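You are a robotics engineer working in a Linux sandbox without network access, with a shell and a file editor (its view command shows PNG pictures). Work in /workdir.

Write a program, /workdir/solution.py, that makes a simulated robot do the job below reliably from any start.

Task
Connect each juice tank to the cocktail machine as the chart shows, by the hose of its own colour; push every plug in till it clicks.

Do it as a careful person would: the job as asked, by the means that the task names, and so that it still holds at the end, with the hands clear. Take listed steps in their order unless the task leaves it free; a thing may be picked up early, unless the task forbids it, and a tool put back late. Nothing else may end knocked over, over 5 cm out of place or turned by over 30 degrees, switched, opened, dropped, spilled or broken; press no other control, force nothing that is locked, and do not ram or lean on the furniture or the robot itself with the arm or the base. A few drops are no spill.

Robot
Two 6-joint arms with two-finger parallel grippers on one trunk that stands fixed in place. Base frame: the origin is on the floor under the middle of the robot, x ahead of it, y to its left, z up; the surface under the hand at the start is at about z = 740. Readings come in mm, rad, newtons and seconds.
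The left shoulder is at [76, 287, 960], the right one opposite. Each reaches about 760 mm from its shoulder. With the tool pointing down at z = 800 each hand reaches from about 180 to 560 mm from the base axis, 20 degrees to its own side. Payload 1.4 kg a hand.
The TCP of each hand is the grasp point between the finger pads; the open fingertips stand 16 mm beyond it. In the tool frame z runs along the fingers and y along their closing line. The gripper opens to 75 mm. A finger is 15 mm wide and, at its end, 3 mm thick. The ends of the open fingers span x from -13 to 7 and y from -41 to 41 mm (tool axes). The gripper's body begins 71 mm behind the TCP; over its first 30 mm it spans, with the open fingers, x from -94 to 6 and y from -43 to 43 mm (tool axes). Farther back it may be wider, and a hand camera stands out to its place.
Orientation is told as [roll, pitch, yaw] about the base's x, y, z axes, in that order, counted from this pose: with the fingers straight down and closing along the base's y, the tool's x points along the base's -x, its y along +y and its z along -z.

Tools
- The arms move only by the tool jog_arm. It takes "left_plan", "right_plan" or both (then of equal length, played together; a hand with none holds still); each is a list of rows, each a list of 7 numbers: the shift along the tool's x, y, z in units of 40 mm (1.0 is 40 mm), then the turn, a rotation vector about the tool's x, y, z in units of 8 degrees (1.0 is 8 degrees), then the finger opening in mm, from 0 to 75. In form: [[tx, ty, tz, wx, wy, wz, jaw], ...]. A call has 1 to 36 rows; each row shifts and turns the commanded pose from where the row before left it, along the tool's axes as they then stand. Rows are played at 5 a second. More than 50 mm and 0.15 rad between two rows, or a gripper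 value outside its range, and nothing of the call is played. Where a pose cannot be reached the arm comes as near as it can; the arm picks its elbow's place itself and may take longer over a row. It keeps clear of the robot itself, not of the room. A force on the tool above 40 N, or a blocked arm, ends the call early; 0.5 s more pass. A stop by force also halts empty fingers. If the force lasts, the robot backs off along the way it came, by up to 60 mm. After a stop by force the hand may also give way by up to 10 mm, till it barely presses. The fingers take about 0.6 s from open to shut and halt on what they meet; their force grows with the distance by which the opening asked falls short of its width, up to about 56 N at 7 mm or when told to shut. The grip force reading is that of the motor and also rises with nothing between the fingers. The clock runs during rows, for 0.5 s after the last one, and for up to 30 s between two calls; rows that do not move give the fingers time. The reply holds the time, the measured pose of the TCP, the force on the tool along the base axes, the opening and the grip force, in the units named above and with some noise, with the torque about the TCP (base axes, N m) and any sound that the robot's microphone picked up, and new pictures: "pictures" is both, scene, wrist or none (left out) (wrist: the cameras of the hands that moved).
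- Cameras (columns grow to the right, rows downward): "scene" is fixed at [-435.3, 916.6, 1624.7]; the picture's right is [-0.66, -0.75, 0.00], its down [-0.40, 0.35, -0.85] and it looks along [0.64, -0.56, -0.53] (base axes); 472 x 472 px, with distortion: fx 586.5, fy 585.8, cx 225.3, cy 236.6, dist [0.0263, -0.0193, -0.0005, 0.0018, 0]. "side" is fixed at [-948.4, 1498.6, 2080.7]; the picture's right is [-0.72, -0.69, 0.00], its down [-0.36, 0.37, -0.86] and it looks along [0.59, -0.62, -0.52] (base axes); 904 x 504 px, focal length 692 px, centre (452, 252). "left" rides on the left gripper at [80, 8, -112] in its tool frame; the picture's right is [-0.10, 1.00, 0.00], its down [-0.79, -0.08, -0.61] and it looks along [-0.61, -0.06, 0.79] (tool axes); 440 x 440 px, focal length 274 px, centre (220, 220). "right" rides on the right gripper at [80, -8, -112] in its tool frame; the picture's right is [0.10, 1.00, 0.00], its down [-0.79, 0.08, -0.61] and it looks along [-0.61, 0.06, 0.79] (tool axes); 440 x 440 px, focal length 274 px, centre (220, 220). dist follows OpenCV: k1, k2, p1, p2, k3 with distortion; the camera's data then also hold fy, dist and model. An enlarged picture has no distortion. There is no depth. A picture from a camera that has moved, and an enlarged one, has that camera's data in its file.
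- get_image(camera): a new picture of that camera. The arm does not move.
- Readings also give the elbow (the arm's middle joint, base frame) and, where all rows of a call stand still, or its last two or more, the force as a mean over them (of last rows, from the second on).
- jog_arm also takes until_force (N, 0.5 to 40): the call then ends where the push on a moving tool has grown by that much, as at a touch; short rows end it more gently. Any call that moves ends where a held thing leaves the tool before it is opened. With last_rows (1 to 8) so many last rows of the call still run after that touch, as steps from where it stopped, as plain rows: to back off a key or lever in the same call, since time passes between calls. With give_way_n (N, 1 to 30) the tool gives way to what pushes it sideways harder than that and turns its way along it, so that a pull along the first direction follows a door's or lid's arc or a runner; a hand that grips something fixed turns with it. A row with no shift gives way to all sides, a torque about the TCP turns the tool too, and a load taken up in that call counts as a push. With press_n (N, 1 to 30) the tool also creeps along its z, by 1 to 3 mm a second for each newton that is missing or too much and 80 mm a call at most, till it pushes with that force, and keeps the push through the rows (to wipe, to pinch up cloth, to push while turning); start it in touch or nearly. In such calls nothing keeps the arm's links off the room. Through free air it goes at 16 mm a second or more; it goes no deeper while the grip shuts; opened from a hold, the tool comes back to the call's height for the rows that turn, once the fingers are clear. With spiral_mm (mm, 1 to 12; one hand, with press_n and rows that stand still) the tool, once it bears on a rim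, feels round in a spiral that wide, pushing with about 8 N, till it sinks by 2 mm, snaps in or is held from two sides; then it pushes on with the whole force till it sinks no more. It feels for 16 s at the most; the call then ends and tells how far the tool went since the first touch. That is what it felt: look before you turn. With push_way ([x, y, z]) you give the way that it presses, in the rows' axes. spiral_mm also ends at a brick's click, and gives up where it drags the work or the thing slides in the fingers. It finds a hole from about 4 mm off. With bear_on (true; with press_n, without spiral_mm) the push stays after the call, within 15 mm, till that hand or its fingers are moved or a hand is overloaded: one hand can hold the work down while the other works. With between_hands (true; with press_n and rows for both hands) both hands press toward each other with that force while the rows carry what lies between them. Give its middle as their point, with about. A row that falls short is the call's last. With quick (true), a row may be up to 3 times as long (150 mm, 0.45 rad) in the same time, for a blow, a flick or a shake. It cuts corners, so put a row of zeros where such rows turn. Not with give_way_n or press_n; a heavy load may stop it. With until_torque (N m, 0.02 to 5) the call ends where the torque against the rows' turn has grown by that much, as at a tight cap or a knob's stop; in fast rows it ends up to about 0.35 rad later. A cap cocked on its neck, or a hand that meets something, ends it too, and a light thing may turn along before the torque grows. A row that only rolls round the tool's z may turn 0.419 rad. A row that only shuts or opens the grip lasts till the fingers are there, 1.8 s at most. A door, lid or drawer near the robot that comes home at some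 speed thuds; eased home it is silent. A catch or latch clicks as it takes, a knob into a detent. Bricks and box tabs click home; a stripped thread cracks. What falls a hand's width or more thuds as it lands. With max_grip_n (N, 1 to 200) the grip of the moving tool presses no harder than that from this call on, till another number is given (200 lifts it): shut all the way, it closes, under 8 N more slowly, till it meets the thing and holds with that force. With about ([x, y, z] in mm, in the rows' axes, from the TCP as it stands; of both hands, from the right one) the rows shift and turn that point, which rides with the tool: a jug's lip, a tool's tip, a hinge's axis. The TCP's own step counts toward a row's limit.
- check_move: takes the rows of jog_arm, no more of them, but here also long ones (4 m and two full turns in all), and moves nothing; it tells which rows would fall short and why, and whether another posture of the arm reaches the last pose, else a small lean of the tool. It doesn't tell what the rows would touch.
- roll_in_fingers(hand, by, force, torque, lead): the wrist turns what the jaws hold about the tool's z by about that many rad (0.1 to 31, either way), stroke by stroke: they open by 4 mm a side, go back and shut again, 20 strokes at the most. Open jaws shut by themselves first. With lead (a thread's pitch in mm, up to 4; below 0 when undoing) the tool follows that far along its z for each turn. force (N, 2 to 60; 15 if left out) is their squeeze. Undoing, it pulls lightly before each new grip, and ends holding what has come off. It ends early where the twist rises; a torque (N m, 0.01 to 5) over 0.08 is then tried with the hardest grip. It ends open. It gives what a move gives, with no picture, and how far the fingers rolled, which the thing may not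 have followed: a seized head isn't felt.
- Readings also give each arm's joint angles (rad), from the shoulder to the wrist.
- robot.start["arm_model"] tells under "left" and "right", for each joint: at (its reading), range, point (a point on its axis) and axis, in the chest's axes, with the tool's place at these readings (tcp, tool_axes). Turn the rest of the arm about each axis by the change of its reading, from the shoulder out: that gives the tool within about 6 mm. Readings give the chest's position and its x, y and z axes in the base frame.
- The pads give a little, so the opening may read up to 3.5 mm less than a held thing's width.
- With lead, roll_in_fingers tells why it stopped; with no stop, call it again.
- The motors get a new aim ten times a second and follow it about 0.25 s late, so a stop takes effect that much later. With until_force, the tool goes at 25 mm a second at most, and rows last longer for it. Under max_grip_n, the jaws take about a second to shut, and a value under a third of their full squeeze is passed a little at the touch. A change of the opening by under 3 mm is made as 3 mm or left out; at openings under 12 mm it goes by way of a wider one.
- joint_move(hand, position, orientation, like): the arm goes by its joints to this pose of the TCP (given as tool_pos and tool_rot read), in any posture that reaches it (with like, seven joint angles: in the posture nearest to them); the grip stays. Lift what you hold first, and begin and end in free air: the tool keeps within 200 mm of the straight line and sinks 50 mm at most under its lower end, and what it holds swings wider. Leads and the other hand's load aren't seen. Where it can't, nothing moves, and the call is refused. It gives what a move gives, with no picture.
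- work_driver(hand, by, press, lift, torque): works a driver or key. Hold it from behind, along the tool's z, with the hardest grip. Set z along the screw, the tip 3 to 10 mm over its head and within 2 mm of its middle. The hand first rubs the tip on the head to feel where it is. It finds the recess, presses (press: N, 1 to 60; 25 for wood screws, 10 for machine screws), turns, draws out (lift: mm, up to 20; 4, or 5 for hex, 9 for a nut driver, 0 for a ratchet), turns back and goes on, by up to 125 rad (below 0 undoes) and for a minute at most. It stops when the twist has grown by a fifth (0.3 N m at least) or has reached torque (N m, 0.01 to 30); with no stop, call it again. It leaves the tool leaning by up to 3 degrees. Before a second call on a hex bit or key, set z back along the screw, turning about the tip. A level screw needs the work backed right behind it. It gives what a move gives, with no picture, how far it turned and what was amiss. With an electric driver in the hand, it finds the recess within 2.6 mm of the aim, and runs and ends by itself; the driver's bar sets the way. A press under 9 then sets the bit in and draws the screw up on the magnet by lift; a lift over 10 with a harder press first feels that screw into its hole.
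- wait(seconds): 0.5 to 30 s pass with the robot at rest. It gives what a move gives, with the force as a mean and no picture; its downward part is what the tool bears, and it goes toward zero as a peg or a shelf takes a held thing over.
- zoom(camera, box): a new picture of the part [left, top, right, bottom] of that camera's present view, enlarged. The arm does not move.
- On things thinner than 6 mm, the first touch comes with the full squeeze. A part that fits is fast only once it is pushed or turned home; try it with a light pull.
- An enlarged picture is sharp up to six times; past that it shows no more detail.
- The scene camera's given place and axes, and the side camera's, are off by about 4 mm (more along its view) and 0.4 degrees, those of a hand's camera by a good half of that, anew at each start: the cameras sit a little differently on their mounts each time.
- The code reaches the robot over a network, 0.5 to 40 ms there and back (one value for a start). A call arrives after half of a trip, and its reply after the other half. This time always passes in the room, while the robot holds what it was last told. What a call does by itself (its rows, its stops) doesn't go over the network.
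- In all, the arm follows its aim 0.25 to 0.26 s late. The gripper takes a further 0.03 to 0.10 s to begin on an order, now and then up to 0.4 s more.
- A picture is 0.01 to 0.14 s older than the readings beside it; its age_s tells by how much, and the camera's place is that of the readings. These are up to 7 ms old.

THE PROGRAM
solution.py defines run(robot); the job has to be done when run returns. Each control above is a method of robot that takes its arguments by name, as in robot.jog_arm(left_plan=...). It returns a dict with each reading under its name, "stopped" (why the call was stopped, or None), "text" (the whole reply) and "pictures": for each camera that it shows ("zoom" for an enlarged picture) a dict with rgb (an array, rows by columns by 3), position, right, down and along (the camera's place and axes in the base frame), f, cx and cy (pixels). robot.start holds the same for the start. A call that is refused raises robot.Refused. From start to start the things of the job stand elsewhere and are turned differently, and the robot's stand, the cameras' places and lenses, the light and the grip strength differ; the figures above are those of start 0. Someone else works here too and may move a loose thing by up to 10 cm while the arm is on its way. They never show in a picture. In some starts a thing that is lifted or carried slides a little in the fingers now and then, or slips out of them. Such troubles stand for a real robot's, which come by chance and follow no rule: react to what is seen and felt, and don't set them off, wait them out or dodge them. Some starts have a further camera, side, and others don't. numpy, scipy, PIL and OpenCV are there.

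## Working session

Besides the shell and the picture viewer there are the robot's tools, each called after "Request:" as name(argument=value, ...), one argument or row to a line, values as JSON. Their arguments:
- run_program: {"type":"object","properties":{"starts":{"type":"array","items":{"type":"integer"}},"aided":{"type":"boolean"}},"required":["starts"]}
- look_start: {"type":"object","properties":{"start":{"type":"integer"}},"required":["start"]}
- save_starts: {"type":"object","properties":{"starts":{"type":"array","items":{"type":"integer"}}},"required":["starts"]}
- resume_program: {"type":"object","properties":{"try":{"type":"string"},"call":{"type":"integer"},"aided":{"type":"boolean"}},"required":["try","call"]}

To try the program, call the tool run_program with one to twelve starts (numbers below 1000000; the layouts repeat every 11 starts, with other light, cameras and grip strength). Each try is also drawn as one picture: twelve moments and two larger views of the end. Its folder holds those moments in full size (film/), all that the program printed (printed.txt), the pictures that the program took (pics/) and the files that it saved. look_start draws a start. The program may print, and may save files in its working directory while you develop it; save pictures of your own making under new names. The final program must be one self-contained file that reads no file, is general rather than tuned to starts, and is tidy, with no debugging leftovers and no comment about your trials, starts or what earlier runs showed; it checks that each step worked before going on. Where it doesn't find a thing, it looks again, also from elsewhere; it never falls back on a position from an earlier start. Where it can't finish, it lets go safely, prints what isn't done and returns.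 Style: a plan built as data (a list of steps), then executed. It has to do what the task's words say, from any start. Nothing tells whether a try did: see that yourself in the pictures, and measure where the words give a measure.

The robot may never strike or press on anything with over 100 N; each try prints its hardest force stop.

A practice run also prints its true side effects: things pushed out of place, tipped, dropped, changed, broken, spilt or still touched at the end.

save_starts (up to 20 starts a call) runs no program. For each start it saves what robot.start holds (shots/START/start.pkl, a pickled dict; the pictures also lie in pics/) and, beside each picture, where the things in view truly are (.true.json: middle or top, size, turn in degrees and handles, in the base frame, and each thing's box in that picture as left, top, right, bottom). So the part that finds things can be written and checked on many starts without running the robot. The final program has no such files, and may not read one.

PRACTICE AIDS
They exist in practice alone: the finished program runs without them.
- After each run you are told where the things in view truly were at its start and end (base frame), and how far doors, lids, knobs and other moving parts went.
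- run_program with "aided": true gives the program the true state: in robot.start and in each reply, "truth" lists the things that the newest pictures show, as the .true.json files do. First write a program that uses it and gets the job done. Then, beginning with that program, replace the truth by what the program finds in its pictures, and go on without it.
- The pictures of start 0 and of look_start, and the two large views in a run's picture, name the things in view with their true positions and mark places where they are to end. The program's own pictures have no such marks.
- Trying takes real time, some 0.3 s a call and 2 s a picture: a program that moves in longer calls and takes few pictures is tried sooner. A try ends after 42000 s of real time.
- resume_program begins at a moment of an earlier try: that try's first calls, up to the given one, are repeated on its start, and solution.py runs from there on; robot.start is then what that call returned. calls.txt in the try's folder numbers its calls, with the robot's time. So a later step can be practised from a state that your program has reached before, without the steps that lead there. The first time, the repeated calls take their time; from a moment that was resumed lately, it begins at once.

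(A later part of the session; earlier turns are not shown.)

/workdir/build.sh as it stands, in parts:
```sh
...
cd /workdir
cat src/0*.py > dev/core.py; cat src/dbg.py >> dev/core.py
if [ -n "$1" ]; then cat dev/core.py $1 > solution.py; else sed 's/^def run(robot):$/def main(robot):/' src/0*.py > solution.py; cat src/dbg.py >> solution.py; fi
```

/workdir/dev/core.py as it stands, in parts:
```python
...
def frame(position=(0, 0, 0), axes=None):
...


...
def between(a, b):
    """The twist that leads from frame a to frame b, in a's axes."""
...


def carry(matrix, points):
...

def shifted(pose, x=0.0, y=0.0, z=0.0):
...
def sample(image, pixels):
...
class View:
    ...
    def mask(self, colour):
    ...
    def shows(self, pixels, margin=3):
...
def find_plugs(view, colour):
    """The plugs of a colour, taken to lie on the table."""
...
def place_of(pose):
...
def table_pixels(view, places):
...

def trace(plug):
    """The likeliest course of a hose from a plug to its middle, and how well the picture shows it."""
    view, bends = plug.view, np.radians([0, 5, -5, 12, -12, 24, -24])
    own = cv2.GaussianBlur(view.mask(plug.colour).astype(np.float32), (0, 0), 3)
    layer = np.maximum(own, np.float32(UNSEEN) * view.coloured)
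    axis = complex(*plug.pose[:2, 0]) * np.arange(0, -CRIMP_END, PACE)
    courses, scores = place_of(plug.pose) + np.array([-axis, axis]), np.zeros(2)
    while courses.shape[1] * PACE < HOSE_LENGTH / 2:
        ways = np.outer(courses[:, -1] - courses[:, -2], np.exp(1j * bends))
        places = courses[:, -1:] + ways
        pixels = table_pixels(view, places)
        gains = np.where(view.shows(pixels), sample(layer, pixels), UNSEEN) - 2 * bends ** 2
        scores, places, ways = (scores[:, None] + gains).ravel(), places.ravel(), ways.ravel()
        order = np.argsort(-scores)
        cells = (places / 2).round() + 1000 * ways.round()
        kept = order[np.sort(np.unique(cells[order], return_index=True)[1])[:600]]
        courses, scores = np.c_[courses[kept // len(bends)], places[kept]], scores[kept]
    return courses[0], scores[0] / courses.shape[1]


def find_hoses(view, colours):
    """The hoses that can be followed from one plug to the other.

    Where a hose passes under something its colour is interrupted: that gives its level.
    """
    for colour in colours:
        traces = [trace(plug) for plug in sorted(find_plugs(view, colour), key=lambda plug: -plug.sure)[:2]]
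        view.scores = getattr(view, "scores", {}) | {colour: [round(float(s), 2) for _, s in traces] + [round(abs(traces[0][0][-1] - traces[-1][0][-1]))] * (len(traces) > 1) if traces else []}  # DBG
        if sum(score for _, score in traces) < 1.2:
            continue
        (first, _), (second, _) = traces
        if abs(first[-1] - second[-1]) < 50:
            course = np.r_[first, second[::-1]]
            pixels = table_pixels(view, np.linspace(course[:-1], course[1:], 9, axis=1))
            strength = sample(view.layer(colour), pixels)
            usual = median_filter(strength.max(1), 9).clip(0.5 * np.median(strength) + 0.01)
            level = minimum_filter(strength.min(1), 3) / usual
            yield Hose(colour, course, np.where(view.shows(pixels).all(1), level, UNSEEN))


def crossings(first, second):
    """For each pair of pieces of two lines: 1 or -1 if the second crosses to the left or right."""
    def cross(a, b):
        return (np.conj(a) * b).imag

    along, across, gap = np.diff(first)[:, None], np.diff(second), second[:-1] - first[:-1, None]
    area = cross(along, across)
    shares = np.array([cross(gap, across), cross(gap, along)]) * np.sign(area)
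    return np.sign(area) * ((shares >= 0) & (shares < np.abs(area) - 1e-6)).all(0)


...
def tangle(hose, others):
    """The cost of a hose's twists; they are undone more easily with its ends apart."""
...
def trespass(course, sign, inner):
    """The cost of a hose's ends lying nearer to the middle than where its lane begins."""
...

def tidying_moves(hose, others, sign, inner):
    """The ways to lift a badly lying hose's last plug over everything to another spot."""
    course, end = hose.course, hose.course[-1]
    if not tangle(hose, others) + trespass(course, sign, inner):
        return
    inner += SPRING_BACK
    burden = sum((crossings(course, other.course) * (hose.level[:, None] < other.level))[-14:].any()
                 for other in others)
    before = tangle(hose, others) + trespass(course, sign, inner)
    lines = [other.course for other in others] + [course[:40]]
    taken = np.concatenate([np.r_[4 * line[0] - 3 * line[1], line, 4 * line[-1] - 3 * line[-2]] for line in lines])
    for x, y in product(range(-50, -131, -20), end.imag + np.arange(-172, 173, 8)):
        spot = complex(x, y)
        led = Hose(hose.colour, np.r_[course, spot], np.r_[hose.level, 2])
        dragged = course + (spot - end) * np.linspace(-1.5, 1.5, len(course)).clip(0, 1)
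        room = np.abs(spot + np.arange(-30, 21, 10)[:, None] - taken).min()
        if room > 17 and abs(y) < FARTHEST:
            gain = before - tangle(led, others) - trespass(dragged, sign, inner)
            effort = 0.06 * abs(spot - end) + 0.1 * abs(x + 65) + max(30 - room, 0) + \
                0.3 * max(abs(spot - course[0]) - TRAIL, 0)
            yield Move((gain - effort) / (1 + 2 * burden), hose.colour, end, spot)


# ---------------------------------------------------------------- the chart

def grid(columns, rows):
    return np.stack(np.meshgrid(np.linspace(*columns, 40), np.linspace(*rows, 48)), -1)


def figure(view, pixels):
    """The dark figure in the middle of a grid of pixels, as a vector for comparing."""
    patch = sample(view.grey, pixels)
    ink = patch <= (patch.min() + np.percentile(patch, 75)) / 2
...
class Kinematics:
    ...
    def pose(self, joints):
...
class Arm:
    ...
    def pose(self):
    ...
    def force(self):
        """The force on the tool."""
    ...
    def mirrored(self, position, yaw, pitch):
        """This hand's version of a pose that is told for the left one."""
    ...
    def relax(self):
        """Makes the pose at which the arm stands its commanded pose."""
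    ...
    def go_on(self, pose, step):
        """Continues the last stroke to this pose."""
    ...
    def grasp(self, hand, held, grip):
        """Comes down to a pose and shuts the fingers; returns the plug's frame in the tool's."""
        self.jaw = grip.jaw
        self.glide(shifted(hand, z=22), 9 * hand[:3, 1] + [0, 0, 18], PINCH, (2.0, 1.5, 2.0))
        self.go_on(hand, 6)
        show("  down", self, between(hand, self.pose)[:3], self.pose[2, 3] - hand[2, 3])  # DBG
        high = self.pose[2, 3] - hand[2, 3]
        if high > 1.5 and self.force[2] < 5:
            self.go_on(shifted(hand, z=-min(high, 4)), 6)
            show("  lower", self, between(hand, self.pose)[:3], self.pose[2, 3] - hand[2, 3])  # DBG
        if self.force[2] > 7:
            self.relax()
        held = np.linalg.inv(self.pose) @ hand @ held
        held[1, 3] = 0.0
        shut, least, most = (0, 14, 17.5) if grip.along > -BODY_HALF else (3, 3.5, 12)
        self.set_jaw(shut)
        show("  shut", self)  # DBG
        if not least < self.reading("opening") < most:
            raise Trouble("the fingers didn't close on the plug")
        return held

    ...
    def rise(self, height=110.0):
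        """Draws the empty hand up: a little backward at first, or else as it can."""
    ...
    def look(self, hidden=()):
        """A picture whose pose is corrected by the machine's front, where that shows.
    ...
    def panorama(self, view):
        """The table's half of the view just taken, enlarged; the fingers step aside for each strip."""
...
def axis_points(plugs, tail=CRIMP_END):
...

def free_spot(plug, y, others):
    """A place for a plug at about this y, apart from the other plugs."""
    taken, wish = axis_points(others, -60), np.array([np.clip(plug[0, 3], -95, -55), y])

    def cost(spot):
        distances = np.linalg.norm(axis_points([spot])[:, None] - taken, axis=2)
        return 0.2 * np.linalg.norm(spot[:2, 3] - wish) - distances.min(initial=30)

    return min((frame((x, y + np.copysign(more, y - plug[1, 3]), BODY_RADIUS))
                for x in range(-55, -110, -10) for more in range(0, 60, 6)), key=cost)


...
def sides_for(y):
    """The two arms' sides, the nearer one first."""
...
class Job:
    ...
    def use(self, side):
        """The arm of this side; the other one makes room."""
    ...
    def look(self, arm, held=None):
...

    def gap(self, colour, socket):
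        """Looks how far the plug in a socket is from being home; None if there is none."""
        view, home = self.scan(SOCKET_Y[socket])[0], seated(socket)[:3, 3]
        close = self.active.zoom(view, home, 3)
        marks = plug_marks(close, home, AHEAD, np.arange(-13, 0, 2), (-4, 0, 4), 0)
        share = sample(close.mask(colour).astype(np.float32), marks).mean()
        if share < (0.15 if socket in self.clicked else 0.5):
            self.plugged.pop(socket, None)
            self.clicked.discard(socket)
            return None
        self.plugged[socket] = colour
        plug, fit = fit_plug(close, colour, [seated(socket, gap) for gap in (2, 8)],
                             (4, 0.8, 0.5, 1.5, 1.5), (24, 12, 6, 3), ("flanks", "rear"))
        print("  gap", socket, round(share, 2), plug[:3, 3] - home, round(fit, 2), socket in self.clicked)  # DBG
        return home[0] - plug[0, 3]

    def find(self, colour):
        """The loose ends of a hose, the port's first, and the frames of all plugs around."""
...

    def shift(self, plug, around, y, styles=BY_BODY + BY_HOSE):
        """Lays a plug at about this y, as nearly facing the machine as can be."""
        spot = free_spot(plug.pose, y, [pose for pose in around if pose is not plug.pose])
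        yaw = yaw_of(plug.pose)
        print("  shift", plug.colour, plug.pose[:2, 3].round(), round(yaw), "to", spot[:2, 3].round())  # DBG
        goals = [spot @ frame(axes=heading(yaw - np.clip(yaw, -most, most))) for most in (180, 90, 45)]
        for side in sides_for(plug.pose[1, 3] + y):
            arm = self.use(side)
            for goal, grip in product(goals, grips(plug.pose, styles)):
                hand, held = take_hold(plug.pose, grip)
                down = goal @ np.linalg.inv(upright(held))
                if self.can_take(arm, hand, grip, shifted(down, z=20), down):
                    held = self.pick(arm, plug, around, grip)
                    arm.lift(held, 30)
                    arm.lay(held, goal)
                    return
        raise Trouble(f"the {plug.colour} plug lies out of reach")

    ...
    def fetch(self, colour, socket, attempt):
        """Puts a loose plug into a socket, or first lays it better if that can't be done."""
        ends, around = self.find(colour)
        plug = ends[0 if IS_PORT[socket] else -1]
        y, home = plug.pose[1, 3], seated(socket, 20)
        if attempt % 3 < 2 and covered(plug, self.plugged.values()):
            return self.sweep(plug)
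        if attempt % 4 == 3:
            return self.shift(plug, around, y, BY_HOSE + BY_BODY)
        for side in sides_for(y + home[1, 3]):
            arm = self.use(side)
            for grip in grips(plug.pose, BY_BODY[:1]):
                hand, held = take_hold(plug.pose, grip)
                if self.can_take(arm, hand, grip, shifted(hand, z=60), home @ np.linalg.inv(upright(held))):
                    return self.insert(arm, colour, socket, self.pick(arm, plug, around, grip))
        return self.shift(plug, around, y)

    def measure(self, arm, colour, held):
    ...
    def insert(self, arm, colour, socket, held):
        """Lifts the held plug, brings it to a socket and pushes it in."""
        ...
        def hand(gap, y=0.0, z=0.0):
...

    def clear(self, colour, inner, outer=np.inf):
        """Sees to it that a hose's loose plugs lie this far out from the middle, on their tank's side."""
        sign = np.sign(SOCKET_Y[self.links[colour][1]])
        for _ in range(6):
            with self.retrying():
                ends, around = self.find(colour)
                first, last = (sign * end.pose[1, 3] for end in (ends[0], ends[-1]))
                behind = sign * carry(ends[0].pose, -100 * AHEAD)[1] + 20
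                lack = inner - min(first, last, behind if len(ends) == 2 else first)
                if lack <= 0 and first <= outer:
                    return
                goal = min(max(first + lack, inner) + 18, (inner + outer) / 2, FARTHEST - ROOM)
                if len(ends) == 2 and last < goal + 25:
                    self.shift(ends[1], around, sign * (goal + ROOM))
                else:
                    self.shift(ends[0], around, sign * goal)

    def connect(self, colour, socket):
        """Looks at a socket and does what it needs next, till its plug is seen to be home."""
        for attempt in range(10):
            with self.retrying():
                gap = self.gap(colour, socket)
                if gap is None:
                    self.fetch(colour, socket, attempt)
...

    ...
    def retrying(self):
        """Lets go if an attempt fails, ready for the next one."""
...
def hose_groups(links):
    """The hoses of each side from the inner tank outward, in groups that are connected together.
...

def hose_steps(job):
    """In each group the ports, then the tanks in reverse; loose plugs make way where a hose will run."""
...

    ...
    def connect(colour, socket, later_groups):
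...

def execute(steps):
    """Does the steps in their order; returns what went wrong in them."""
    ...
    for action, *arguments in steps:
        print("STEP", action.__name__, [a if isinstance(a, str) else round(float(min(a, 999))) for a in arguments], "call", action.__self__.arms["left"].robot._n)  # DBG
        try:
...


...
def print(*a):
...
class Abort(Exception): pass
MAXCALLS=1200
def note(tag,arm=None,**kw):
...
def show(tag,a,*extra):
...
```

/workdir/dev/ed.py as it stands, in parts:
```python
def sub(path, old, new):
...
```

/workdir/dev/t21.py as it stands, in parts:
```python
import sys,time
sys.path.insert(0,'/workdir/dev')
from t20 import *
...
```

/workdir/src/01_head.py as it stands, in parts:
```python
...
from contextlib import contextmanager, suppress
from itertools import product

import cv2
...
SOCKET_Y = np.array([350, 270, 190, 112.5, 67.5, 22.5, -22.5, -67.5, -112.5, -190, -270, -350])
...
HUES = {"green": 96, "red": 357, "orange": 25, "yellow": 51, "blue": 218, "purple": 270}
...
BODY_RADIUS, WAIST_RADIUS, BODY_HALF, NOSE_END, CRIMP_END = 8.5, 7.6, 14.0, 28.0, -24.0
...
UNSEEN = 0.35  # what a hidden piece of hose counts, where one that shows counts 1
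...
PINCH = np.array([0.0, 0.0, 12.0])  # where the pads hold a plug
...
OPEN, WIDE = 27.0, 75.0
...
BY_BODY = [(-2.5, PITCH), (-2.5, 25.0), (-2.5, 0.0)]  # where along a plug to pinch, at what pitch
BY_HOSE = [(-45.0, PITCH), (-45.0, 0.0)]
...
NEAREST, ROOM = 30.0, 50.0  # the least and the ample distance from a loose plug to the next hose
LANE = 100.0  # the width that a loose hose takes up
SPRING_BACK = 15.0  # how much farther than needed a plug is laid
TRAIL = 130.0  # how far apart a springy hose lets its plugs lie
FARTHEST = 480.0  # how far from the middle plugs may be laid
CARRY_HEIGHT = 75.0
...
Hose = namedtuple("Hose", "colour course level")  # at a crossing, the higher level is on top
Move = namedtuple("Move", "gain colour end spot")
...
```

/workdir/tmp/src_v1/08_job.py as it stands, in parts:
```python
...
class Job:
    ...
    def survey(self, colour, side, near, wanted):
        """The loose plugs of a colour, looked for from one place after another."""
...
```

```bash
cd /workdir && python3 - <<'E'
import sys
sys.path.insert(0,'/workdir/dev')
from ed import sub
sub('src/07_arm.py','''        self.go_on(hand, 6)
        show("  down", self, between(hand, self.pose)[:3], self.pose[2, 3] - hand[2, 3])  # DBG
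        high = self.pose[2, 3] - hand[2, 3]
        if high > 1.5 and self.force[2] < 5:
            self.go_on(shifted(hand, z=-min(high, 4)), 6)
            show("  lower", self, between(hand, self.pose)[:3], self.pose[2, 3] - hand[2, 3])  # DBG
        if self.force[2] > 7:
            self.relax()
''','''        aim = hand
        for _ in range(4):
            self.go_on(aim, 6)
            miss = carry(self.pose, PINCH) - carry(hand, PINCH)
            show("  down", self, miss)  # DBG
            if miss[2] < 1.5 or self.force[2] > 4 + min(miss[2], 5):
                break
            aim = shifted(aim, *-miss.clip(-7, 7))
        if self.force[2] > 11:
            self.relax()
''')
sub('src/05b_hoses.py','''def trace(plug):
    """The likeliest course of a hose from a plug to its middle, and how well the picture shows it."""
    view, bends = plug.view, np.radians([0, 5, -5, 12, -12, 24, -24])
    own = cv2.GaussianBlur(view.mask(plug.colour).astype(np.float32), (0, 0), 3)
    layer = np.maximum(own, np.float32(UNSEEN) * view.coloured)
''','''def trace(plug, other_half=None):
    """The likeliest course of a hose from a plug to its middle, and how well the picture shows it."""
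    view, bends = plug.view, np.radians([0, 5, -5, 12, -12, 24, -24])
    own = view.mask(plug.colour).astype(np.float32)
    if other_half is not None:
        cv2.polylines(own, [table_pixels(view, other_half[:-4]).astype(np.int32)], False, 0.0, 15)
    layer = np.maximum(cv2.GaussianBlur(own, (0, 0), 3), np.float32(UNSEEN) * view.coloured)
''')
s=open('src/05b_hoses.py').read()
a=s.index('    for colour in colours:\n        traces'); b=s.index('def crossings')
s=s[:a]+'''    def halves(start, end):
        first, one = trace(start)
        second, other = trace(end, first)
        return min(one, other), np.r_[first, second[::-1]]

    for colour in colours:
        plugs = sorted(find_plugs(view, colour), key=lambda plug: -plug.sure)[:2]
        score, course = max(starmap(halves, permutations(plugs, 2)), key=itemgetter(0), default=(0, None))
        view.scores = getattr(view, "scores", {}) | {colour: round(float(score), 2)}  # DBG
        if score > 0.5:
            pixels = table_pixels(view, np.linspace(course[:-1], course[1:], 9, axis=1))
            strength = sample(view.layer(colour), pixels)
            usual = median_filter(strength.max(1), 9).clip(0.5 * np.median(strength) + 0.01)
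            level = minimum_filter(strength.min(1), 3) / usual
            yield Hose(colour, course, np.where(view.shows(pixels).all(1), level, UNSEEN))


'''+s[b:]
s=s.replace('return min(one, other), np.r_','return (one + other) * (min(one, other) > 0.5), np.r_').replace('if score > 0.5:','if score:')
a=s.index('def tidying_moves')
s=s[:a]+'''def tidying_moves(hose, others, sign, inner):
    """The ways to lift a hose's last plug over everything to a free spot, with what they gain."""
    course, end = hose.course, hose.course[-1]
    before = tangle(hose, others) + trespass(course, sign, inner)
    burden = sum((crossings(course, other.course) * (hose.level[:, None] < other.level))[-14:].any()
                 for other in others)
    lines = [course[:40]] + [other.course[::way] for other in others for way in (1, -1)]
    taken = np.concatenate([np.r_[5 * line[0] - 4 * line[1], line] for line in lines])
    for x, y in product(range(-50, -131, -20), end.imag + np.arange(-172, 173, 8)):
        spot = complex(x, y)
        room = np.abs(spot + np.arange(-30, 21, 10)[:, None] - taken).min()
        if room > 17 and abs(y) < FARTHEST:
            led = Hose(hose.colour, np.r_[course, spot], np.r_[hose.level, 2])
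            dragged = course + (spot - end) * np.linspace(-1.5, 1.5, len(course)).clip(0, 1)
            span = abs(y - course[0].imag)
            effort = 0.06 * abs(spot - end) + 0.1 * abs(x + 65) + max(30 - room, 0) + \\
                0.6 * max(ROOM - span, 0, (span - TRAIL) / 2)
            gain = before - tangle(led, others) - trespass(dragged, sign, inner) - effort
            yield Move(gain / (1 + 2 * burden), hose.colour, end, spot)


def useful_moves(hoses, lanes):
    """The moves that help hoses which are tangled or out of their lanes."""
    for hose, way in product(hoses, (1, -1)):
        others, (sign, inner) = [other for other in hoses if other is not hose], lanes[hose.colour]
        if tangle(hose, others) + trespass(hose.course, sign, inner):
            turned = Hose(hose.colour, hose.course[::way], hose.level[::way])
            yield from (move for move in tidying_moves(turned, others, sign, inner + SPRING_BACK)
                        if move.gain > 0)


'''
open('src/05b_hoses.py','w').write(s)
sub('src/01_head.py','from itertools import product\n','from itertools import permutations, product, starmap\nfrom operator import itemgetter\n')

s=open('src/08_job.py').read()
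a=s.index('    def clear('); b=s.index('    def connect(self')
s=s[:a]+'''    def arrange(self, y, lanes):
        """Sees to it that the loose hoses round this y lie untangled, and each in its lane."""
        moved = []
        for _ in range(12):
            with self.retrying():
                moves = list(useful_moves(self.survey(y), lanes))
                if not moves:
                    return
                move = max(moves, key=lambda move: move.gain * 0.8 ** moved.count(move.colour))
                print("  move", move.colour, round(move.gain), np.round([move.end, move.spot]))  # DBG
                moved.append(move.colour)
                self.last_seen[move.colour] = move.end.imag
                ends, around = self.find(move.colour)
                plug = min(ends, key=lambda end: abs(place_of(end.pose) - move.end))
                self.shift(plug, around, frame((move.spot.real, move.spot.imag, BODY_RADIUS)))

    def clear(self, colour, inner, outer):
        """Sees to it that a hose's free end lies between two distances from the middle."""
        sign = np.sign(SOCKET_Y[self.links[colour][1]])
        for _ in range(4):
            with self.retrying():
                ends, around = self.find(colour)
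                if inner <= sign * ends[-1].pose[1, 3] <= outer:
                    return
                self.shift(ends[-1], around, free_spot(ends[-1].pose, sign * (inner + SPRING_BACK), around))

'''+s[b:]
a=s.index('def hose_steps'); b=s.index('def execute')
s=s[:a]+'''def hose_lanes(links):
    """For each hose: its side, and how far out it has to lie while the hoses before it are connected."""
    lanes, taken = {}, []
    for group in hose_groups(links):
        for colour in group:
            port, tank = SOCKET_Y[list(links[colour])]
            sign = np.sign(tank)
            limits = [sign * y + NEAREST for y in taken]
            limits += [inner + LANE for side, inner in lanes.values() if side == sign]
            lanes[colour] = sign, max(limits + [sign * port])
            taken += [port, port + sign * TRAIL]
        taken += [SOCKET_Y[links[colour][1]] for colour in group]
    return lanes


def hose_steps(job):
    """First the hoses are sorted. Then, in each group, come the ports and the tanks in reverse."""
    lanes = hose_lanes(job.links)
    steps = [(job.arrange, y, lanes) for y in (-SURVEY_FAR, SURVEY_FAR, 0)]
    for group in hose_groups(job.links):
        ports, tanks = np.transpose([job.links[colour] for colour in group])
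        outward = SOCKET_Y[ports] * np.sign(SOCKET_Y[tanks])
        for i, colour in enumerate(group):
            steps.append((job.arrange, SOCKET_Y[tanks[i]], lanes))
            edges = np.sort(np.r_[outward[:i + 1], np.inf])
            for before in reversed(range(i)):
                slot = np.searchsorted(edges, outward[before] + TRAIL - NEAREST)
                steps.append((job.clear, group[before], edges[slot - 1] + NEAREST, edges[slot] - NEAREST))
            steps.append((job.connect, colour, ports[i]))
        steps.append((job.arrange, SOCKET_Y[tanks[-1]], lanes))
        steps += [(job.connect, colour, tank) for colour, tank in zip(group, tanks)][::-1]
    return steps


'''+s[b:]
open('src/08_job.py','w').write(s)
sub('src/08_job.py','''    def shift(self, plug, around, y, styles=BY_BODY + BY_HOSE):
        """Lays a plug at about this y, as nearly facing the machine as can be."""
        spot = free_spot(plug.pose, y, [pose for pose in around if pose is not plug.pose])
''','''    def shift(self, plug, around, spot, styles=BY_BODY + BY_HOSE):
        """Lays a plug on this spot, as nearly facing the machine as can be."""
''')
sub('src/08_job.py','sides_for(plug.pose[1, 3] + y):','sides_for(plug.pose[1, 3] + spot[1, 3]):')
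sub('src/08_job.py','return self.shift(plug, around, y, BY_HOSE + BY_BODY)','return self.shift(plug, around, free_spot(plug.pose, y, around), BY_HOSE + BY_BODY)')
sub('src/08_job.py','        return self.shift(plug, around, y)\n','        return self.shift(plug, around, free_spot(plug.pose, y, around))\n')
sub('src/08_job.py','''def free_spot(plug, y, others):
    """A place for a plug at about this y, apart from the other plugs."""
    taken, wish = axis_points(others, -60), np.array([np.clip(plug[0, 3], -95, -55), y])
''','''def free_spot(plug, y, around):
    """A place for a plug at about this y, apart from the other plugs."""
    taken = axis_points([other for other in around if other is not plug], -60)
    wish = np.array([np.clip(plug[0, 3], -95, -55), y])
''')
sub('src/08_job.py','''    def gap(self, colour, socket):''','''    def survey(self, y):
        """The hoses round this y that have neither end plugged in."""
        arm = self.use(sides_for(y)[0])
        arm.rise()
        arm.jaw = WIDE
        arm.move(arm.mirrored((-205, np.clip(abs(y), 50, SURVEY_FAR), 255), 6, 0))
        loose = [colour for colour in HUES if colour not in self.plugged.values()]
        hoses = list(find_hoses(arm.panorama(self.look(arm)), loose))
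        print("  survey", round(y), [(h.colour[0], *np.sort(h.course[[0, -1]].imag).round().astype(int).tolist(), round(tangle(h, [o for o in hoses if o is not h]))) for h in hoses])  # DBG
        return hoses

    def gap(self, colour, socket):''')
sub('src/08_job.py','for a in arguments], "call"','for a in arguments if not isinstance(a, dict)], "call"')
sub('src/01_head.py','''FARTHEST = 480.0''','''SURVEY_FAR = 280.0  # how far from the middle the camera goes to see the outermost hoses
FARTHEST = 480.0''')
sub('src/dbg.py','MAXCALLS=1200','MAXCALLS=1500')
E
./build.sh; cat > dev/t23.py <<'E'
import sys
sys.path.insert(0,'/workdir/dev')
from core import *
class J:
    links=dict(green=(3,0),red=(5,1),orange=(6,2),yellow=(4,9),blue=(7,10),purple=(8,11))
    arrange='arr';clear='clear';connect='con'
print({k:(int(a),int(b)) for k,(a,b) in hose_lanes(J.links).items()})
print('; '.join(' '.join(str(a) for a in s if not isinstance(a,dict)) for s in hose_steps(J)))
E
python3 dev/t23.py; sed -i 's/^    return max((m for h in H.*$/    return max(useful_moves(H,LANES),key=lambda m:m.gain,default=None)/' dev/t21.py;  python3 dev/t21.py | cut -c1-200 | head -20
```

```text
{'orange': (1, -22), 'red': (1, 137), 'green': (1, 237), 'yellow': (-1, 52), 'blue': (-1, 220), 'purple': (-1, 320)}
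arr -280.0; arr 280.0; arr 0; arr 190.0; con orange 6; arr 270.0; clear orange 52.5 inf; con red 5; arr 350.0; clear red 142.5 inf; clear orange 52.5 82.5; con green 3; arr 350.0; con green 0; con red 1; con orange 2; arr -190.0; con yellow 4; arr -190.0; con yellow 9; arr -270.0; con blue 7; arr -350.0; clear blue 142.5 inf; con purple 8; arr -350.0; con purple 11; con blue 10
2 0 gro gg=1(.69,.86) [] [('g', 231)] 1
2 1 oyb  [] [('y', 53), ('b', 36), ('b', 35)] 1
2 2 ybp  [] [('y', 51), ('b', 45)] 1
5 0 groy ro=2(.00,.90)(.92,.00) [] [('r', 166), ('o', 73), ('y', 54), ('y', 54)] 2
5 1 oybp  [] [('y', 52), ('y', 53), ('b', 43), ('b', 47)] 2
5 2 bp  [] [('b', 43), ('b', 47), ('p', 40)] 1
7 0 gro  [] [] 1
7 1 oyb  [] [('b', 61)] 1
7 2 ybp bp=2(.99,.00)(.00,.85) [] [('b', 240), ('p', 149), ('p', 267), ('b', 45)] 1
9 0 gro  [] [] 1
9 1 oyb  [] [('b', 53), ('b', 47)] 1
9 2 ybp  [] [('b', 53), ('b', 51)] 1
10 0 gro oo=1(.83,.98) [] [('o', 225)] 1
10 1 royb oo=1(.95,.74) [] [('o', 226), ('b', 48)] 1
10 2 ybp  [] [('b', 44), ('p', 27), ('p', 9)] 1
```

Request:
run_program(
  starts=[0,1,2,3,4,5,6,7,8,9,10],
  aided=true,
)

```text
start 0: the program ran to its end; ended at 1170 s after 939 calls; force stops 0; side effects: none; picture: runs/024_start0/film.png
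truly, at the start (base frame, mm): green hose middle [289.0, 388.0, 744.0]; green hose plug middle [406.0, 392.0, 748.0], turned -103.0 degrees; green hose plug middle [393.0, 334.0, 748.0], turned -103.0 degrees; red hose middle [295.0, 146.0, 746.0]; red hose plug middle [394.0, 209.0, 748.0], turned -72.0 degrees; red hose plug middle [412.0, 150.0, 748.0], turned -74.0 degrees; orange hose middle [296.0, 66.0, 746.0]; orange hose plug middle [410.0, 44.0, 749.0], turned -115.0 degrees; orange hose plug middle [389.0, -6.0, 748.0], turned -114.0 degrees; yellow hose middle [275.0, -219.0, 751.0]; yellow hose plug middle [389.0, -182.0, 750.0], turned -55.0 degrees; yellow hose plug middle [343.0, -117.0, 748.0], turned -49.0 degrees; blue hose middle [262.0, -259.0, 744.0]; blue hose plug middle [378.0, -278.0, 748.0], turned -84.0 degrees; blue hose plug middle [372.0, -223.0, 749.0], turned -86.0 degrees; purple hose middle [258.0, -395.0, 744.0]
truly, at the end (base frame, mm): green hose middle [370.0, 212.0, 765.0]; green hose plug middle [476.0, 323.0, 780.0], turned -91.0 degrees; green hose plug middle [466.0, 87.0, 780.0], turned -94.0 degrees; red hose middle [369.0, 124.0, 764.0]; red hose plug middle [473.0, 243.0, 780.0], turned -91.0 degrees; red hose plug middle [463.0, -3.0, 780.0], turned -94.0 degrees; orange hose middle [361.0, 60.0, 761.0]; orange hose plug middle [469.0, 163.0, 780.0], turned -91.0 degrees; orange hose plug middle [461.0, -48.0, 780.0], turned -93.0 degrees; yellow hose middle [360.0, -83.0, 766.0]; yellow hose plug middle [454.0, -216.0, 780.0], turned -93.0 degrees; yellow hose plug middle [464.0, 41.0, 780.0], turned -91.0 degrees; blue hose middle [348.0, -189.0, 764.0]; blue hose plug middle [450.0, -296.0, 780.0], turned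 -93.0 degrees; blue hose plug middle [459.0, -94.0, 780.0], turned -92.0 degrees; purple hose middle [349.0, -252.0, 766.0]

start 1: the program ran to its end; ended at 1103 s after 821 calls; force stops 0; side effects: none; picture: runs/024_start1/film.png
truly, at the start (base frame, mm): green hose middle [253.0, 306.0, 744.0]; green hose plug middle [368.0, 330.0, 748.0], turned -93.0 degrees; green hose plug middle [365.0, 271.0, 748.0], turned -93.0 degrees; red hose middle [281.0, 180.0, 746.0]; red hose plug middle [389.0, 204.0, 748.0], turned -92.0 degrees; red hose plug middle [395.0, 182.0, 749.0], turned -76.0 degrees; orange hose middle [304.0, 89.0, 744.0]; orange hose plug middle [419.0, 105.0, 748.0], turned -97.0 degrees; orange hose plug middle [415.0, 48.0, 748.0], turned -96.0 degrees; yellow hose middle [329.0, 33.0, 751.0]; yellow hose plug middle [429.0, -19.0, 749.0], turned 54.0 degrees; yellow hose plug middle [428.0, 11.0, 750.0], turned 88.0 degrees; blue hose middle [269.0, -161.0, 744.0]; blue hose plug middle [373.0, -221.0, 748.0], turned -106.0 degrees; blue hose plug middle [380.0, -168.0, 748.0], turned -111.0 degrees; purple hose middle [281.0, -337.0, 744.0]
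truly, at the end (base frame, mm): green hose middle [388.0, 235.0, 767.0]; green hose plug middle [492.0, 337.0, 780.0], turned -92.0 degrees; green hose plug middle [480.0, 100.0, 780.0], turned -94.0 degrees; red hose middle [383.0, 138.0, 762.0]; red hose plug middle [488.0, 257.0, 780.0], turned -92.0 degrees; red hose plug middle [476.0, 11.0, 780.0], turned -94.0 degrees; orange hose middle [346.0, 15.0, 753.0]; orange hose plug middle [431.0, 126.0, 749.0], turned -54.0 degrees; orange hose plug middle [474.0, -35.0, 780.0], turned -93.0 degrees; yellow hose middle [390.0, -2.0, 744.0]; yellow hose plug middle [473.0, 65.0, 748.0], turned -35.0 degrees; yellow hose plug middle [464.0, 88.0, 749.0], turned -51.0 degrees; blue hose middle [287.0, -259.0, 744.0]; blue hose plug middle [397.0, -298.0, 749.0], turned -96.0 degrees; blue hose plug middle [402.0, -246.0, 749.0], turned -97.0 degrees; purple hose middle [244.0, -369.0, 744.0]
FAILED the orange plug isn't home in its tank
ABORTED at call 822

start 2: the program ran to its end; ended at 995 s after 814 calls; force stops 0; side effects: none; picture: runs/024_start2/film.png
truly, at the start (base frame, mm): green hose middle [250.0, 377.0, 747.0]; green hose plug middle [349.0, 350.0, 751.0], turned 85.0 degrees; green hose plug middle [340.0, 314.0, 749.0], turned 47.0 degrees; red hose middle [282.0, 221.0, 744.0]; red hose plug middle [391.0, 261.0, 748.0], turned -86.0 degrees; red hose plug middle [398.0, 201.0, 748.0], turned -84.0 degrees; orange hose middle [290.0, 88.0, 744.0]; orange hose plug middle [407.0, 84.0, 748.0], turned -107.0 degrees; orange hose plug middle [390.0, 27.0, 748.0], turned -107.0 degrees; yellow hose middle [258.0, -47.0, 744.0]; yellow hose plug middle [370.0, -81.0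, 748.0], turned -93.0 degrees; yellow hose plug middle [373.0, -22.0, 748.0], turned -93.0 degrees; blue hose middle [268.0, -178.0, 744.0]; blue hose plug middle [367.0, -242.0, 748.0], turned -108.0 degrees; blue hose plug middle [385.0, -185.0, 748.0], turned -108.0 degrees; purple hose middle [291.0, -418.0, 744.0]
truly, at the end (base frame, mm): green hose middle [359.0, 248.0, 769.0]; green hose plug middle [463.0, 129.0, 780.0], turned 90.0 degrees; green hose plug middle [457.0, 366.0, 780.0], turned 93.0 degrees; red hose middle [363.0, 161.0, 765.0]; red hose plug middle [459.0, 286.0, 780.0], turned -87.0 degrees; red hose plug middle [465.0, 39.0, 780.0], turned -90.0 degrees; orange hose middle [359.0, 96.0, 763.0]; orange hose plug middle [461.0, 206.0, 780.0], turned -87.0 degrees; orange hose plug middle [466.0, -6.0, 780.0], turned -89.0 degrees; yellow hose middle [369.0, -48.0, 768.0]; yellow hose plug middle [470.0, -174.0, 780.0], turned -89.0 degrees; yellow hose plug middle [464.0, 83.0, 780.0], turned -88.0 degrees; blue hose middle [363.0, -153.0, 765.0]; blue hose plug middle [472.0, -254.0, 780.0], turned -89.0 degrees; blue hose plug middle [467.0, -52.0, 780.0], turned -88.0 degrees; purple hose middle [369.0, -217.0, 766.0]

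start 3: the program ran to its end; ended at 1094 s after 872 calls; force stops 0; side effects: none; picture: runs/024_start3/film.png
truly, at the start (base frame, mm): green hose middle [297.0, 370.0, 744.0]; green hose plug middle [403.0, 420.0, 748.0], turned -79.0 degrees; green hose plug middle [414.0, 361.0, 748.0], turned -79.0 degrees; red hose middle [277.0, 157.0, 744.0]; red hose plug middle [375.0, 221.0, 748.0], turned -72.0 degrees; red hose plug middle [394.0, 164.0, 748.0], turned -72.0 degrees; orange hose middle [301.0, 19.0, 744.0]; orange hose plug middle [397.0, 87.0, 748.0], turned -70.0 degrees; orange hose plug middle [418.0, 31.0, 748.0], turned -70.0 degrees; yellow hose middle [281.0, -97.0, 744.0]; yellow hose plug middle [398.0, -103.0, 748.0], turned -79.0 degrees; yellow hose plug middle [387.0, -45.0, 748.0], turned -79.0 degrees; blue hose middle [286.0, -235.0, 746.0]; blue hose plug middle [363.0, -153.0, 749.0], turned -28.0 degrees; blue hose plug middle [338.0, -136.0, 748.0], turned -43.0 degrees; purple hose middle [284.0, -269.0, 746.0]
truly, at the end (base frame, mm): green hose middle [359.0, 257.0, 766.0]; green hose plug middle [459.0, 374.0, 780.0], turned -88.0 degrees; green hose plug middle [461.0, 137.0, 780.0], turned -91.0 degrees; red hose middle [361.0, 170.0, 765.0]; red hose plug middle [459.0, 294.0, 780.0], turned -88.0 degrees; red hose plug middle [462.0, 47.0, 780.0], turned -91.0 degrees; orange hose middle [357.0, 106.0, 762.0]; orange hose plug middle [460.0, 214.0, 780.0], turned -88.0 degrees; orange hose plug middle [463.0, 2.0, 780.0], turned -90.0 degrees; yellow hose middle [365.0, -37.0, 767.0]; yellow hose plug middle [465.0, -165.0, 780.0], turned -90.0 degrees; yellow hose plug middle [462.0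, 91.0, 780.0], turned -88.0 degrees; blue hose middle [358.0, -144.0, 764.0]; blue hose plug middle [466.0, -246.0, 780.0], turned -90.0 degrees; blue hose plug middle [463.0, -43.0, 780.0], turned -89.0 degrees; purple hose middle [362.0, -207.0, 766.0]

start 4: the program ran to its end; ended at 1100 s after 863 calls; force stops 0; side effects: none; picture: runs/024_start4/film.png
truly, at the start (base frame, mm): green hose middle [276.0, 410.0, 744.0]; green hose plug middle [394.0, 403.0, 748.0], turned -108.0 degrees; green hose plug middle [375.0, 346.0, 748.0], turned -108.0 degrees; red hose middle [276.0, 170.0, 744.0]; red hose plug middle [381.0, 222.0, 748.0], turned -78.0 degrees; red hose plug middle [393.0, 164.0, 748.0], turned -78.0 degrees; orange hose middle [238.0, 43.0, 744.0]; orange hose plug middle [350.0, 79.0, 748.0], turned -87.0 degrees; orange hose plug middle [353.0, 20.0, 748.0], turned -87.0 degrees; yellow hose middle [285.0, -116.0, 751.0]; yellow hose plug middle [393.0, -80.0, 749.0], turned -58.0 degrees; yellow hose plug middle [375.0, -44.0, 749.0], turned -65.0 degrees; blue hose middle [294.0, -150.0, 756.0]; blue hose plug middle [414.0, -183.0, 749.0], turned -94.0 degrees; blue hose plug middle [402.0, -115.0, 750.0], turned -90.0 degrees; purple hose middle [292.0, -212.0, 749.0]
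truly, at the end (base frame, mm): green hose middle [349.0, 259.0, 766.0]; green hose plug middle [446.0, 377.0, 780.0], turned -87.0 degrees; green hose plug middle [454.0, 140.0, 780.0], turned -89.0 degrees; red hose middle [353.0, 171.0, 765.0]; red hose plug middle [448.0, 297.0, 780.0], turned -86.0 degrees; red hose plug middle [458.0, 51.0, 780.0], turned -89.0 degrees; orange hose middle [351.0, 107.0, 763.0]; orange hose plug middle [452.0, 217.0, 780.0], turned -87.0 degrees; orange hose plug middle [459.0, 5.0, 780.0], turned -89.0 degrees; yellow hose middle [362.0, -35.0, 766.0]; yellow hose plug middle [465.0, -162.0, 780.0], turned -89.0 degrees; yellow hose plug middle [456.0, 95.0, 780.0], turned -87.0 degrees; blue hose middle [358.0, -144.0, 763.0]; blue hose plug middle [468.0, -242.0, 780.0], turned -89.0 degrees; blue hose plug middle [461.0, -40.0, 780.0], turned -87.0 degrees; purple hose middle [364.0, -206.0, 766.0]

start 5: the program ran to its end; ended at 1018 s after 764 calls; force stops 0; side effects: none; picture: runs/024_start5/film.png
truly, at the start (base frame, mm): green hose middle [288.0, 340.0, 744.0]; green hose plug middle [400.0, 375.0, 748.0], turned -87.0 degrees; green hose plug middle [402.0, 316.0, 748.0], turned -87.0 degrees; red hose middle [301.0, 218.0, 746.0]; red hose plug middle [413.0, 268.0, 748.0], turned -78.0 degrees; red hose plug middle [412.0, 214.0, 749.0], turned -76.0 degrees; orange hose middle [297.0, 127.0, 747.0]; orange hose plug middle [411.0, 119.0, 748.0], turned -108.0 degrees; orange hose plug middle [402.0, 73.0, 748.0], turned -105.0 degrees; yellow hose middle [260.0, -11.0, 744.0]; yellow hose plug middle [357.0, -78.0, 748.0], turned -110.0 degrees; yellow hose plug middle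 [377.0, -21.0, 748.0], turned -110.0 degrees; blue hose middle [298.0, -201.0, 744.0]; blue hose plug middle [403.0, -252.0, 748.0], turned -101.0 degrees; blue hose plug middle [415.0, -194.0, 748.0], turned -101.0 degrees; purple hose middle [254.0, -324.0, 744.0]
truly, at the end (base frame, mm): green hose middle [367.0, 209.0, 769.0]; green hose plug middle [476.0, 312.0, 780.0], turned -92.0 degrees; green hose plug middle [462.0, 76.0, 780.0], turned -95.0 degrees; red hose middle [366.0, 113.0, 759.0]; red hose plug middle [471.0, 232.0, 780.0], turned -92.0 degrees; red hose plug middle [457.0, -14.0, 780.0], turned -95.0 degrees; orange hose middle [333.0, 1.0, 759.0]; orange hose plug middle [428.0, 109.0, 749.0], turned -57.0 degrees; orange hose plug middle [454.0, -59.0, 780.0], turned -94.0 degrees; yellow hose middle [277.0, -124.0, 744.0]; yellow hose plug middle [389.0, -154.0, 749.0], turned -92.0 degrees; yellow hose plug middle [391.0, -107.0, 748.0], turned -95.0 degrees; blue hose middle [272.0, -304.0, 747.0]; blue hose plug middle [386.0, -309.0, 749.0], turned -78.0 degrees; blue hose plug middle [381.0, -266.0, 749.0], turned -85.0 degrees; purple hose middle [261.0, -384.0, 744.0]
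FAILED the orange plug isn't home in its tank
ABORTED at call 765

start 6: the program ran to its end; ended at 1178 s after 924 calls; force stops 0; side effects: none; picture: runs/024_start6/film.png
truly, at the start (base frame, mm): green hose middle [303.0, 379.0, 744.0]; green hose plug middle [421.0, 383.0, 748.0], turned -103.0 degrees; green hose plug middle [407.0, 325.0, 748.0], turned -103.0 degrees; red hose middle [312.0, 216.0, 744.0]; red hose plug middle [418.0, 266.0, 748.0], turned -80.0 degrees; red hose plug middle [429.0, 207.0, 748.0], turned -80.0 degrees; orange hose middle [291.0, 37.0, 744.0]; orange hose plug middle [400.0, 90.0, 748.0], turned -78.0 degrees; orange hose plug middle [404.0, 32.0, 748.0], turned -76.0 degrees; yellow hose middle [337.0, -89.0, 752.0]; yellow hose plug middle [415.0, 6.0, 749.0], turned -23.0 degrees; yellow hose plug middle [322.0, 36.0, 749.0], turned -9.0 degrees; blue hose middle [265.0, -127.0, 744.0]; blue hose plug middle [377.0, -171.0, 748.0], turned -98.0 degrees; blue hose plug middle [378.0, -111.0, 748.0], turned -98.0 degrees; purple hose middle [255.0, -334.0, 744.0]
truly, at the end (base frame, mm): green hose middle [361.0, 240.0, 766.0]; green hose plug middle [462.0, 356.0, 780.0], turned -89.0 degrees; green hose plug middle [462.0, 119.0, 780.0], turned -92.0 degrees; red hose middle [362.0, 153.0, 764.0]; red hose plug middle [462.0, 275.0, 780.0], turned -89.0 degrees; red hose plug middle [462.0, 29.0, 780.0], turned -92.0 degrees; orange hose middle [357.0, 89.0, 761.0]; orange hose plug middle [462.0, 195.0, 780.0], turned -89.0 degrees; orange hose plug middle [462.0, -16.0, 780.0], turned -91.0 degrees; yellow hose middle [363.0, -55.0, 767.0]; yellow hose plug middle [461.0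, -184.0, 780.0], turned -91.0 degrees; blue hose middle [354.0, -161.0, 765.0]; blue hose plug middle [460.0, -264.0, 780.0], turned -91.0 degrees; blue hose plug middle [462.0, -62.0, 780.0], turned -89.0 degrees; purple hose middle [358.0, -224.0, 766.0]; purple hose plug middle [461.0, -344.0, 780.0], turned -91.0 degrees

start 7: the program ran to its end; ended at 1207 s after 935 calls; force stops 0; side effects: none; picture: runs/024_start7/film.png
truly, at the start (base frame, mm): green hose middle [243.0, 422.0, 744.0]; green hose plug middle [349.0, 373.0, 748.0], turned -129.0 degrees; green hose plug middle [312.0, 328.0, 748.0], turned -129.0 degrees; red hose middle [327.0, 254.0, 744.0]; red hose plug middle [443.0, 272.0, 748.0], turned -96.0 degrees; red hose plug middle [437.0, 213.0, 748.0], turned -96.0 degrees; orange hose middle [256.0, 79.0, 744.0]; orange hose plug middle [362.0, 131.0, 748.0], turned -79.0 degrees; orange hose plug middle [373.0, 73.0, 748.0], turned -79.0 degrees; yellow hose middle [313.0, -108.0, 744.0]; yellow hose plug middle [436.0, -106.0, 748.0], turned -60.0 degrees; yellow hose plug middle [406.0, -54.0, 748.0], turned -60.0 degrees; blue hose middle [251.0, -202.0, 744.0]; blue hose plug middle [364.0, -236.0, 749.0], turned -92.0 degrees; blue hose plug middle [364.0, -169.0, 748.0], turned -88.0 degrees; purple hose middle [282.0, -260.0, 746.0]
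truly, at the end (base frame, mm): green hose middle [373.0, 251.0, 766.0]; green hose plug middle [473.0, 366.0, 780.0], turned -88.0 degrees; green hose plug middle [476.0, 130.0, 780.0], turned -91.0 degrees; red hose middle [376.0, 164.0, 765.0]; red hose plug middle [475.0, 286.0, 780.0], turned -88.0 degrees; red hose plug middle [477.0, 40.0, 780.0], turned -91.0 degrees; orange hose middle [372.0, 99.0, 761.0]; orange hose plug middle [476.0, 206.0, 780.0], turned -88.0 degrees; orange hose plug middle [478.0, -5.0, 780.0], turned -90.0 degrees; yellow hose middle [380.0, -38.0, 768.0]; yellow hose plug middle [479.0, -173.0, 780.0], turned -90.0 degrees; yellow hose plug middle [477.0, 84.0, 780.0], turned -88.0 degrees; blue hose middle [372.0, -151.0, 765.0]; blue hose plug middle [479.0, -253.0, 780.0], turned -90.0 degrees; blue hose plug middle [478.0, -51.0, 780.0], turned -89.0 degrees; purple hose middle [377.0, -215.0, 767.0]

start 8: the program ran to its end; ended at 884 s after 681 calls; force stops 0; side effects: none; picture: runs/024_start8/film.png
truly, at the start (base frame, mm): green hose middle [268.0, 338.0, 744.0]; green hose plug middle [365.0, 404.0, 748.0], turned -71.0 degrees; green hose plug middle [385.0, 347.0, 748.0], turned -71.0 degrees; red hose middle [309.0, 217.0, 747.0]; red hose plug middle [415.0, 252.0, 749.0], turned 116.0 degrees; red hose plug middle [408.0, 209.0, 751.0], turned 75.0 degrees; orange hose middle [273.0, 101.0, 744.0]; orange hose plug middle [391.0, 98.0, 748.0], turned -106.0 degrees; orange hose plug middle [375.0, 41.0, 748.0], turned -106.0 degrees; yellow hose middle [270.0, -71.0, 744.0]; yellow hose plug middle [385.0, -92.0, 748.0], turned -85.0 degrees; yellow hose plug middle [381.0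, -32.0, 748.0], turned -86.0 degrees; blue hose middle [239.0, -248.0, 744.0]; blue hose plug middle [356.0, -257.0, 748.0], turned -80.0 degrees; blue hose plug middle [345.0, -198.0, 748.0], turned -80.0 degrees; purple hose middle [315.0, -260.0, 746.0]
truly, at the end (base frame, mm): green hose middle [343.0, 229.0, 760.0]; green hose plug middle [436.0, 353.0, 780.0], turned -86.0 degrees; green hose plug middle [448.0, 117.0, 780.0], turned -89.0 degrees; red hose middle [323.0, 49.0, 758.0]; red hose plug middle [453.0, 26.0, 780.0], turned 93.0 degrees; red hose plug middle [409.0, 141.0, 749.0], turned 119.0 degrees; orange hose middle [328.0, 0.0, 754.0]; orange hose plug middle [421.0, 74.0, 749.0], turned -70.0 degrees; orange hose plug middle [456.0, -18.0, 780.0], turned -87.0 degrees; yellow hose middle [282.0, -90.0, 744.0]; yellow hose plug middle [389.0, -99.0, 748.0], turned -79.0 degrees; yellow hose plug middle [399.0, -69.0, 748.0], turned -92.0 degrees; blue hose middle [295.0, -252.0, 744.0]; blue hose plug middle [401.0, -277.0, 748.0], turned -89.0 degrees; blue hose plug middle [407.0, -258.0, 748.0], turned -106.0 degrees; purple hose middle [299.0, -377.0, 744.0]
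FAILED the red plug isn't home in its tank
ABORTED at call 682

start 9: the program ran to its end; ended at 1035 s after 814 calls; force stops 0; side effects: none; picture: runs/024_start9/film.png
truly, at the start (base frame, mm): green hose middle [297.0, 311.0, 744.0]; green hose plug middle [396.0, 375.0, 748.0], turned -71.0 degrees; green hose plug middle [414.0, 318.0, 748.0], turned -73.0 degrees; red hose middle [305.0, 216.0, 747.0]; red hose plug middle [413.0, 192.0, 748.0], turned -117.0 degrees; red hose plug middle [408.0, 171.0, 748.0], turned -100.0 degrees; orange hose middle [253.0, 73.0, 744.0]; orange hose plug middle [370.0, 83.0, 748.0], turned -100.0 degrees; orange hose plug middle [360.0, 24.0, 748.0], turned -100.0 degrees; yellow hose middle [252.0, -139.0, 746.0]; yellow hose plug middle [363.0, -151.0, 749.0], turned -81.0 degrees; yellow hose plug middle [365.0, -106.0, 748.0], turned -88.0 degrees; blue hose middle [278.0, -180.0, 744.0]; blue hose plug middle [367.0, -253.0, 748.0], turned -112.0 degrees; blue hose plug middle [396.0, -200.0, 748.0], turned -115.0 degrees; purple hose middle [276.0, -448.0, 744.0]
truly, at the end (base frame, mm): green hose middle [358.0, 205.0, 766.0]; green hose plug middle [464.0, 313.0, 780.0], turned -91.0 degrees; green hose plug middle [453.0, 77.0, 780.0], turned -94.0 degrees; red hose middle [356.0, 116.0, 765.0]; red hose plug middle [461.0, 233.0, 780.0], turned -91.0 degrees; red hose plug middle [449.0, -13.0, 780.0], turned -94.0 degrees; orange hose middle [348.0, 51.0, 762.0]; orange hose plug middle [457.0, 153.0, 780.0], turned -92.0 degrees; orange hose plug middle [447.0, -58.0, 780.0], turned -93.0 degrees; yellow hose middle [347.0, -91.0, 766.0]; yellow hose plug middle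 [439.0, -225.0, 780.0], turned -94.0 degrees; yellow hose plug middle [451.0, 31.0, 780.0], turned -92.0 degrees; blue hose middle [334.0, -199.0, 764.0]; blue hose plug middle [436.0, -306.0, 780.0], turned -93.0 degrees; blue hose plug middle [445.0, -104.0, 780.0], turned -92.0 degrees; purple hose middle [335.0, -261.0, 766.0]

start 10: the program ran to its end; ended at 1127 s after 898 calls; force stops 0; side effects: none; picture: runs/024_start10/film.png
truly, at the start (base frame, mm): green hose middle [300.0, 393.0, 744.0]; green hose plug middle [416.0, 376.0, 748.0], turned -113.0 degrees; green hose plug middle [392.0, 321.0, 748.0], turned -113.0 degrees; red hose middle [305.0, 185.0, 744.0]; red hose plug middle [395.0, 261.0, 748.0], turned -65.0 degrees; red hose plug middle [421.0, 206.0, 748.0], turned -66.0 degrees; orange hose middle [322.0, 67.0, 747.0]; orange hose plug middle [429.0, 106.0, 748.0], turned 117.0 degrees; orange hose plug middle [419.0, 58.0, 751.0], turned 75.0 degrees; yellow hose middle [295.0, -136.0, 744.0]; yellow hose plug middle [402.0, -98.0, 748.0], turned -56.0 degrees; yellow hose plug middle [382.0, -55.0, 748.0], turned -60.0 degrees; blue hose middle [292.0, -243.0, 749.0]; blue hose plug middle [411.0, -237.0, 749.0], turned -73.0 degrees; blue hose plug middle [397.0, -189.0, 748.0], turned -78.0 degrees; purple hose middle [237.0, -279.0, 744.0]
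truly, at the end (base frame, mm): green hose middle [376.0, 245.0, 766.0]; green hose plug middle [478.0, 359.0, 780.0], turned -89.0 degrees; green hose plug middle [475.0, 122.0, 780.0], turned -92.0 degrees; red hose middle [375.0, 157.0, 765.0]; red hose plug middle [476.0, 279.0, 780.0], turned -89.0 degrees; red hose plug middle [474.0, 32.0, 780.0], turned -92.0 degrees; orange hose middle [371.0, 93.0, 766.0]; orange hose plug middle [473.0, -13.0, 780.0], turned 88.0 degrees; orange hose plug middle [476.0, 199.0, 780.0], turned 90.0 degrees; yellow hose middle [374.0, -49.0, 767.0]; yellow hose plug middle [471.0, -180.0, 780.0], turned -92.0 degrees; yellow hose plug middle [475.0, 76.0, 780.0], turned -89.0 degrees; blue hose middle [363.0, -158.0, 765.0]; blue hose plug middle [470.0, -261.0, 780.0], turned -91.0 degrees; blue hose plug middle [473.0, -58.0, 780.0], turned -90.0 degrees; purple hose middle [368.0, -219.0, 768.0]
```

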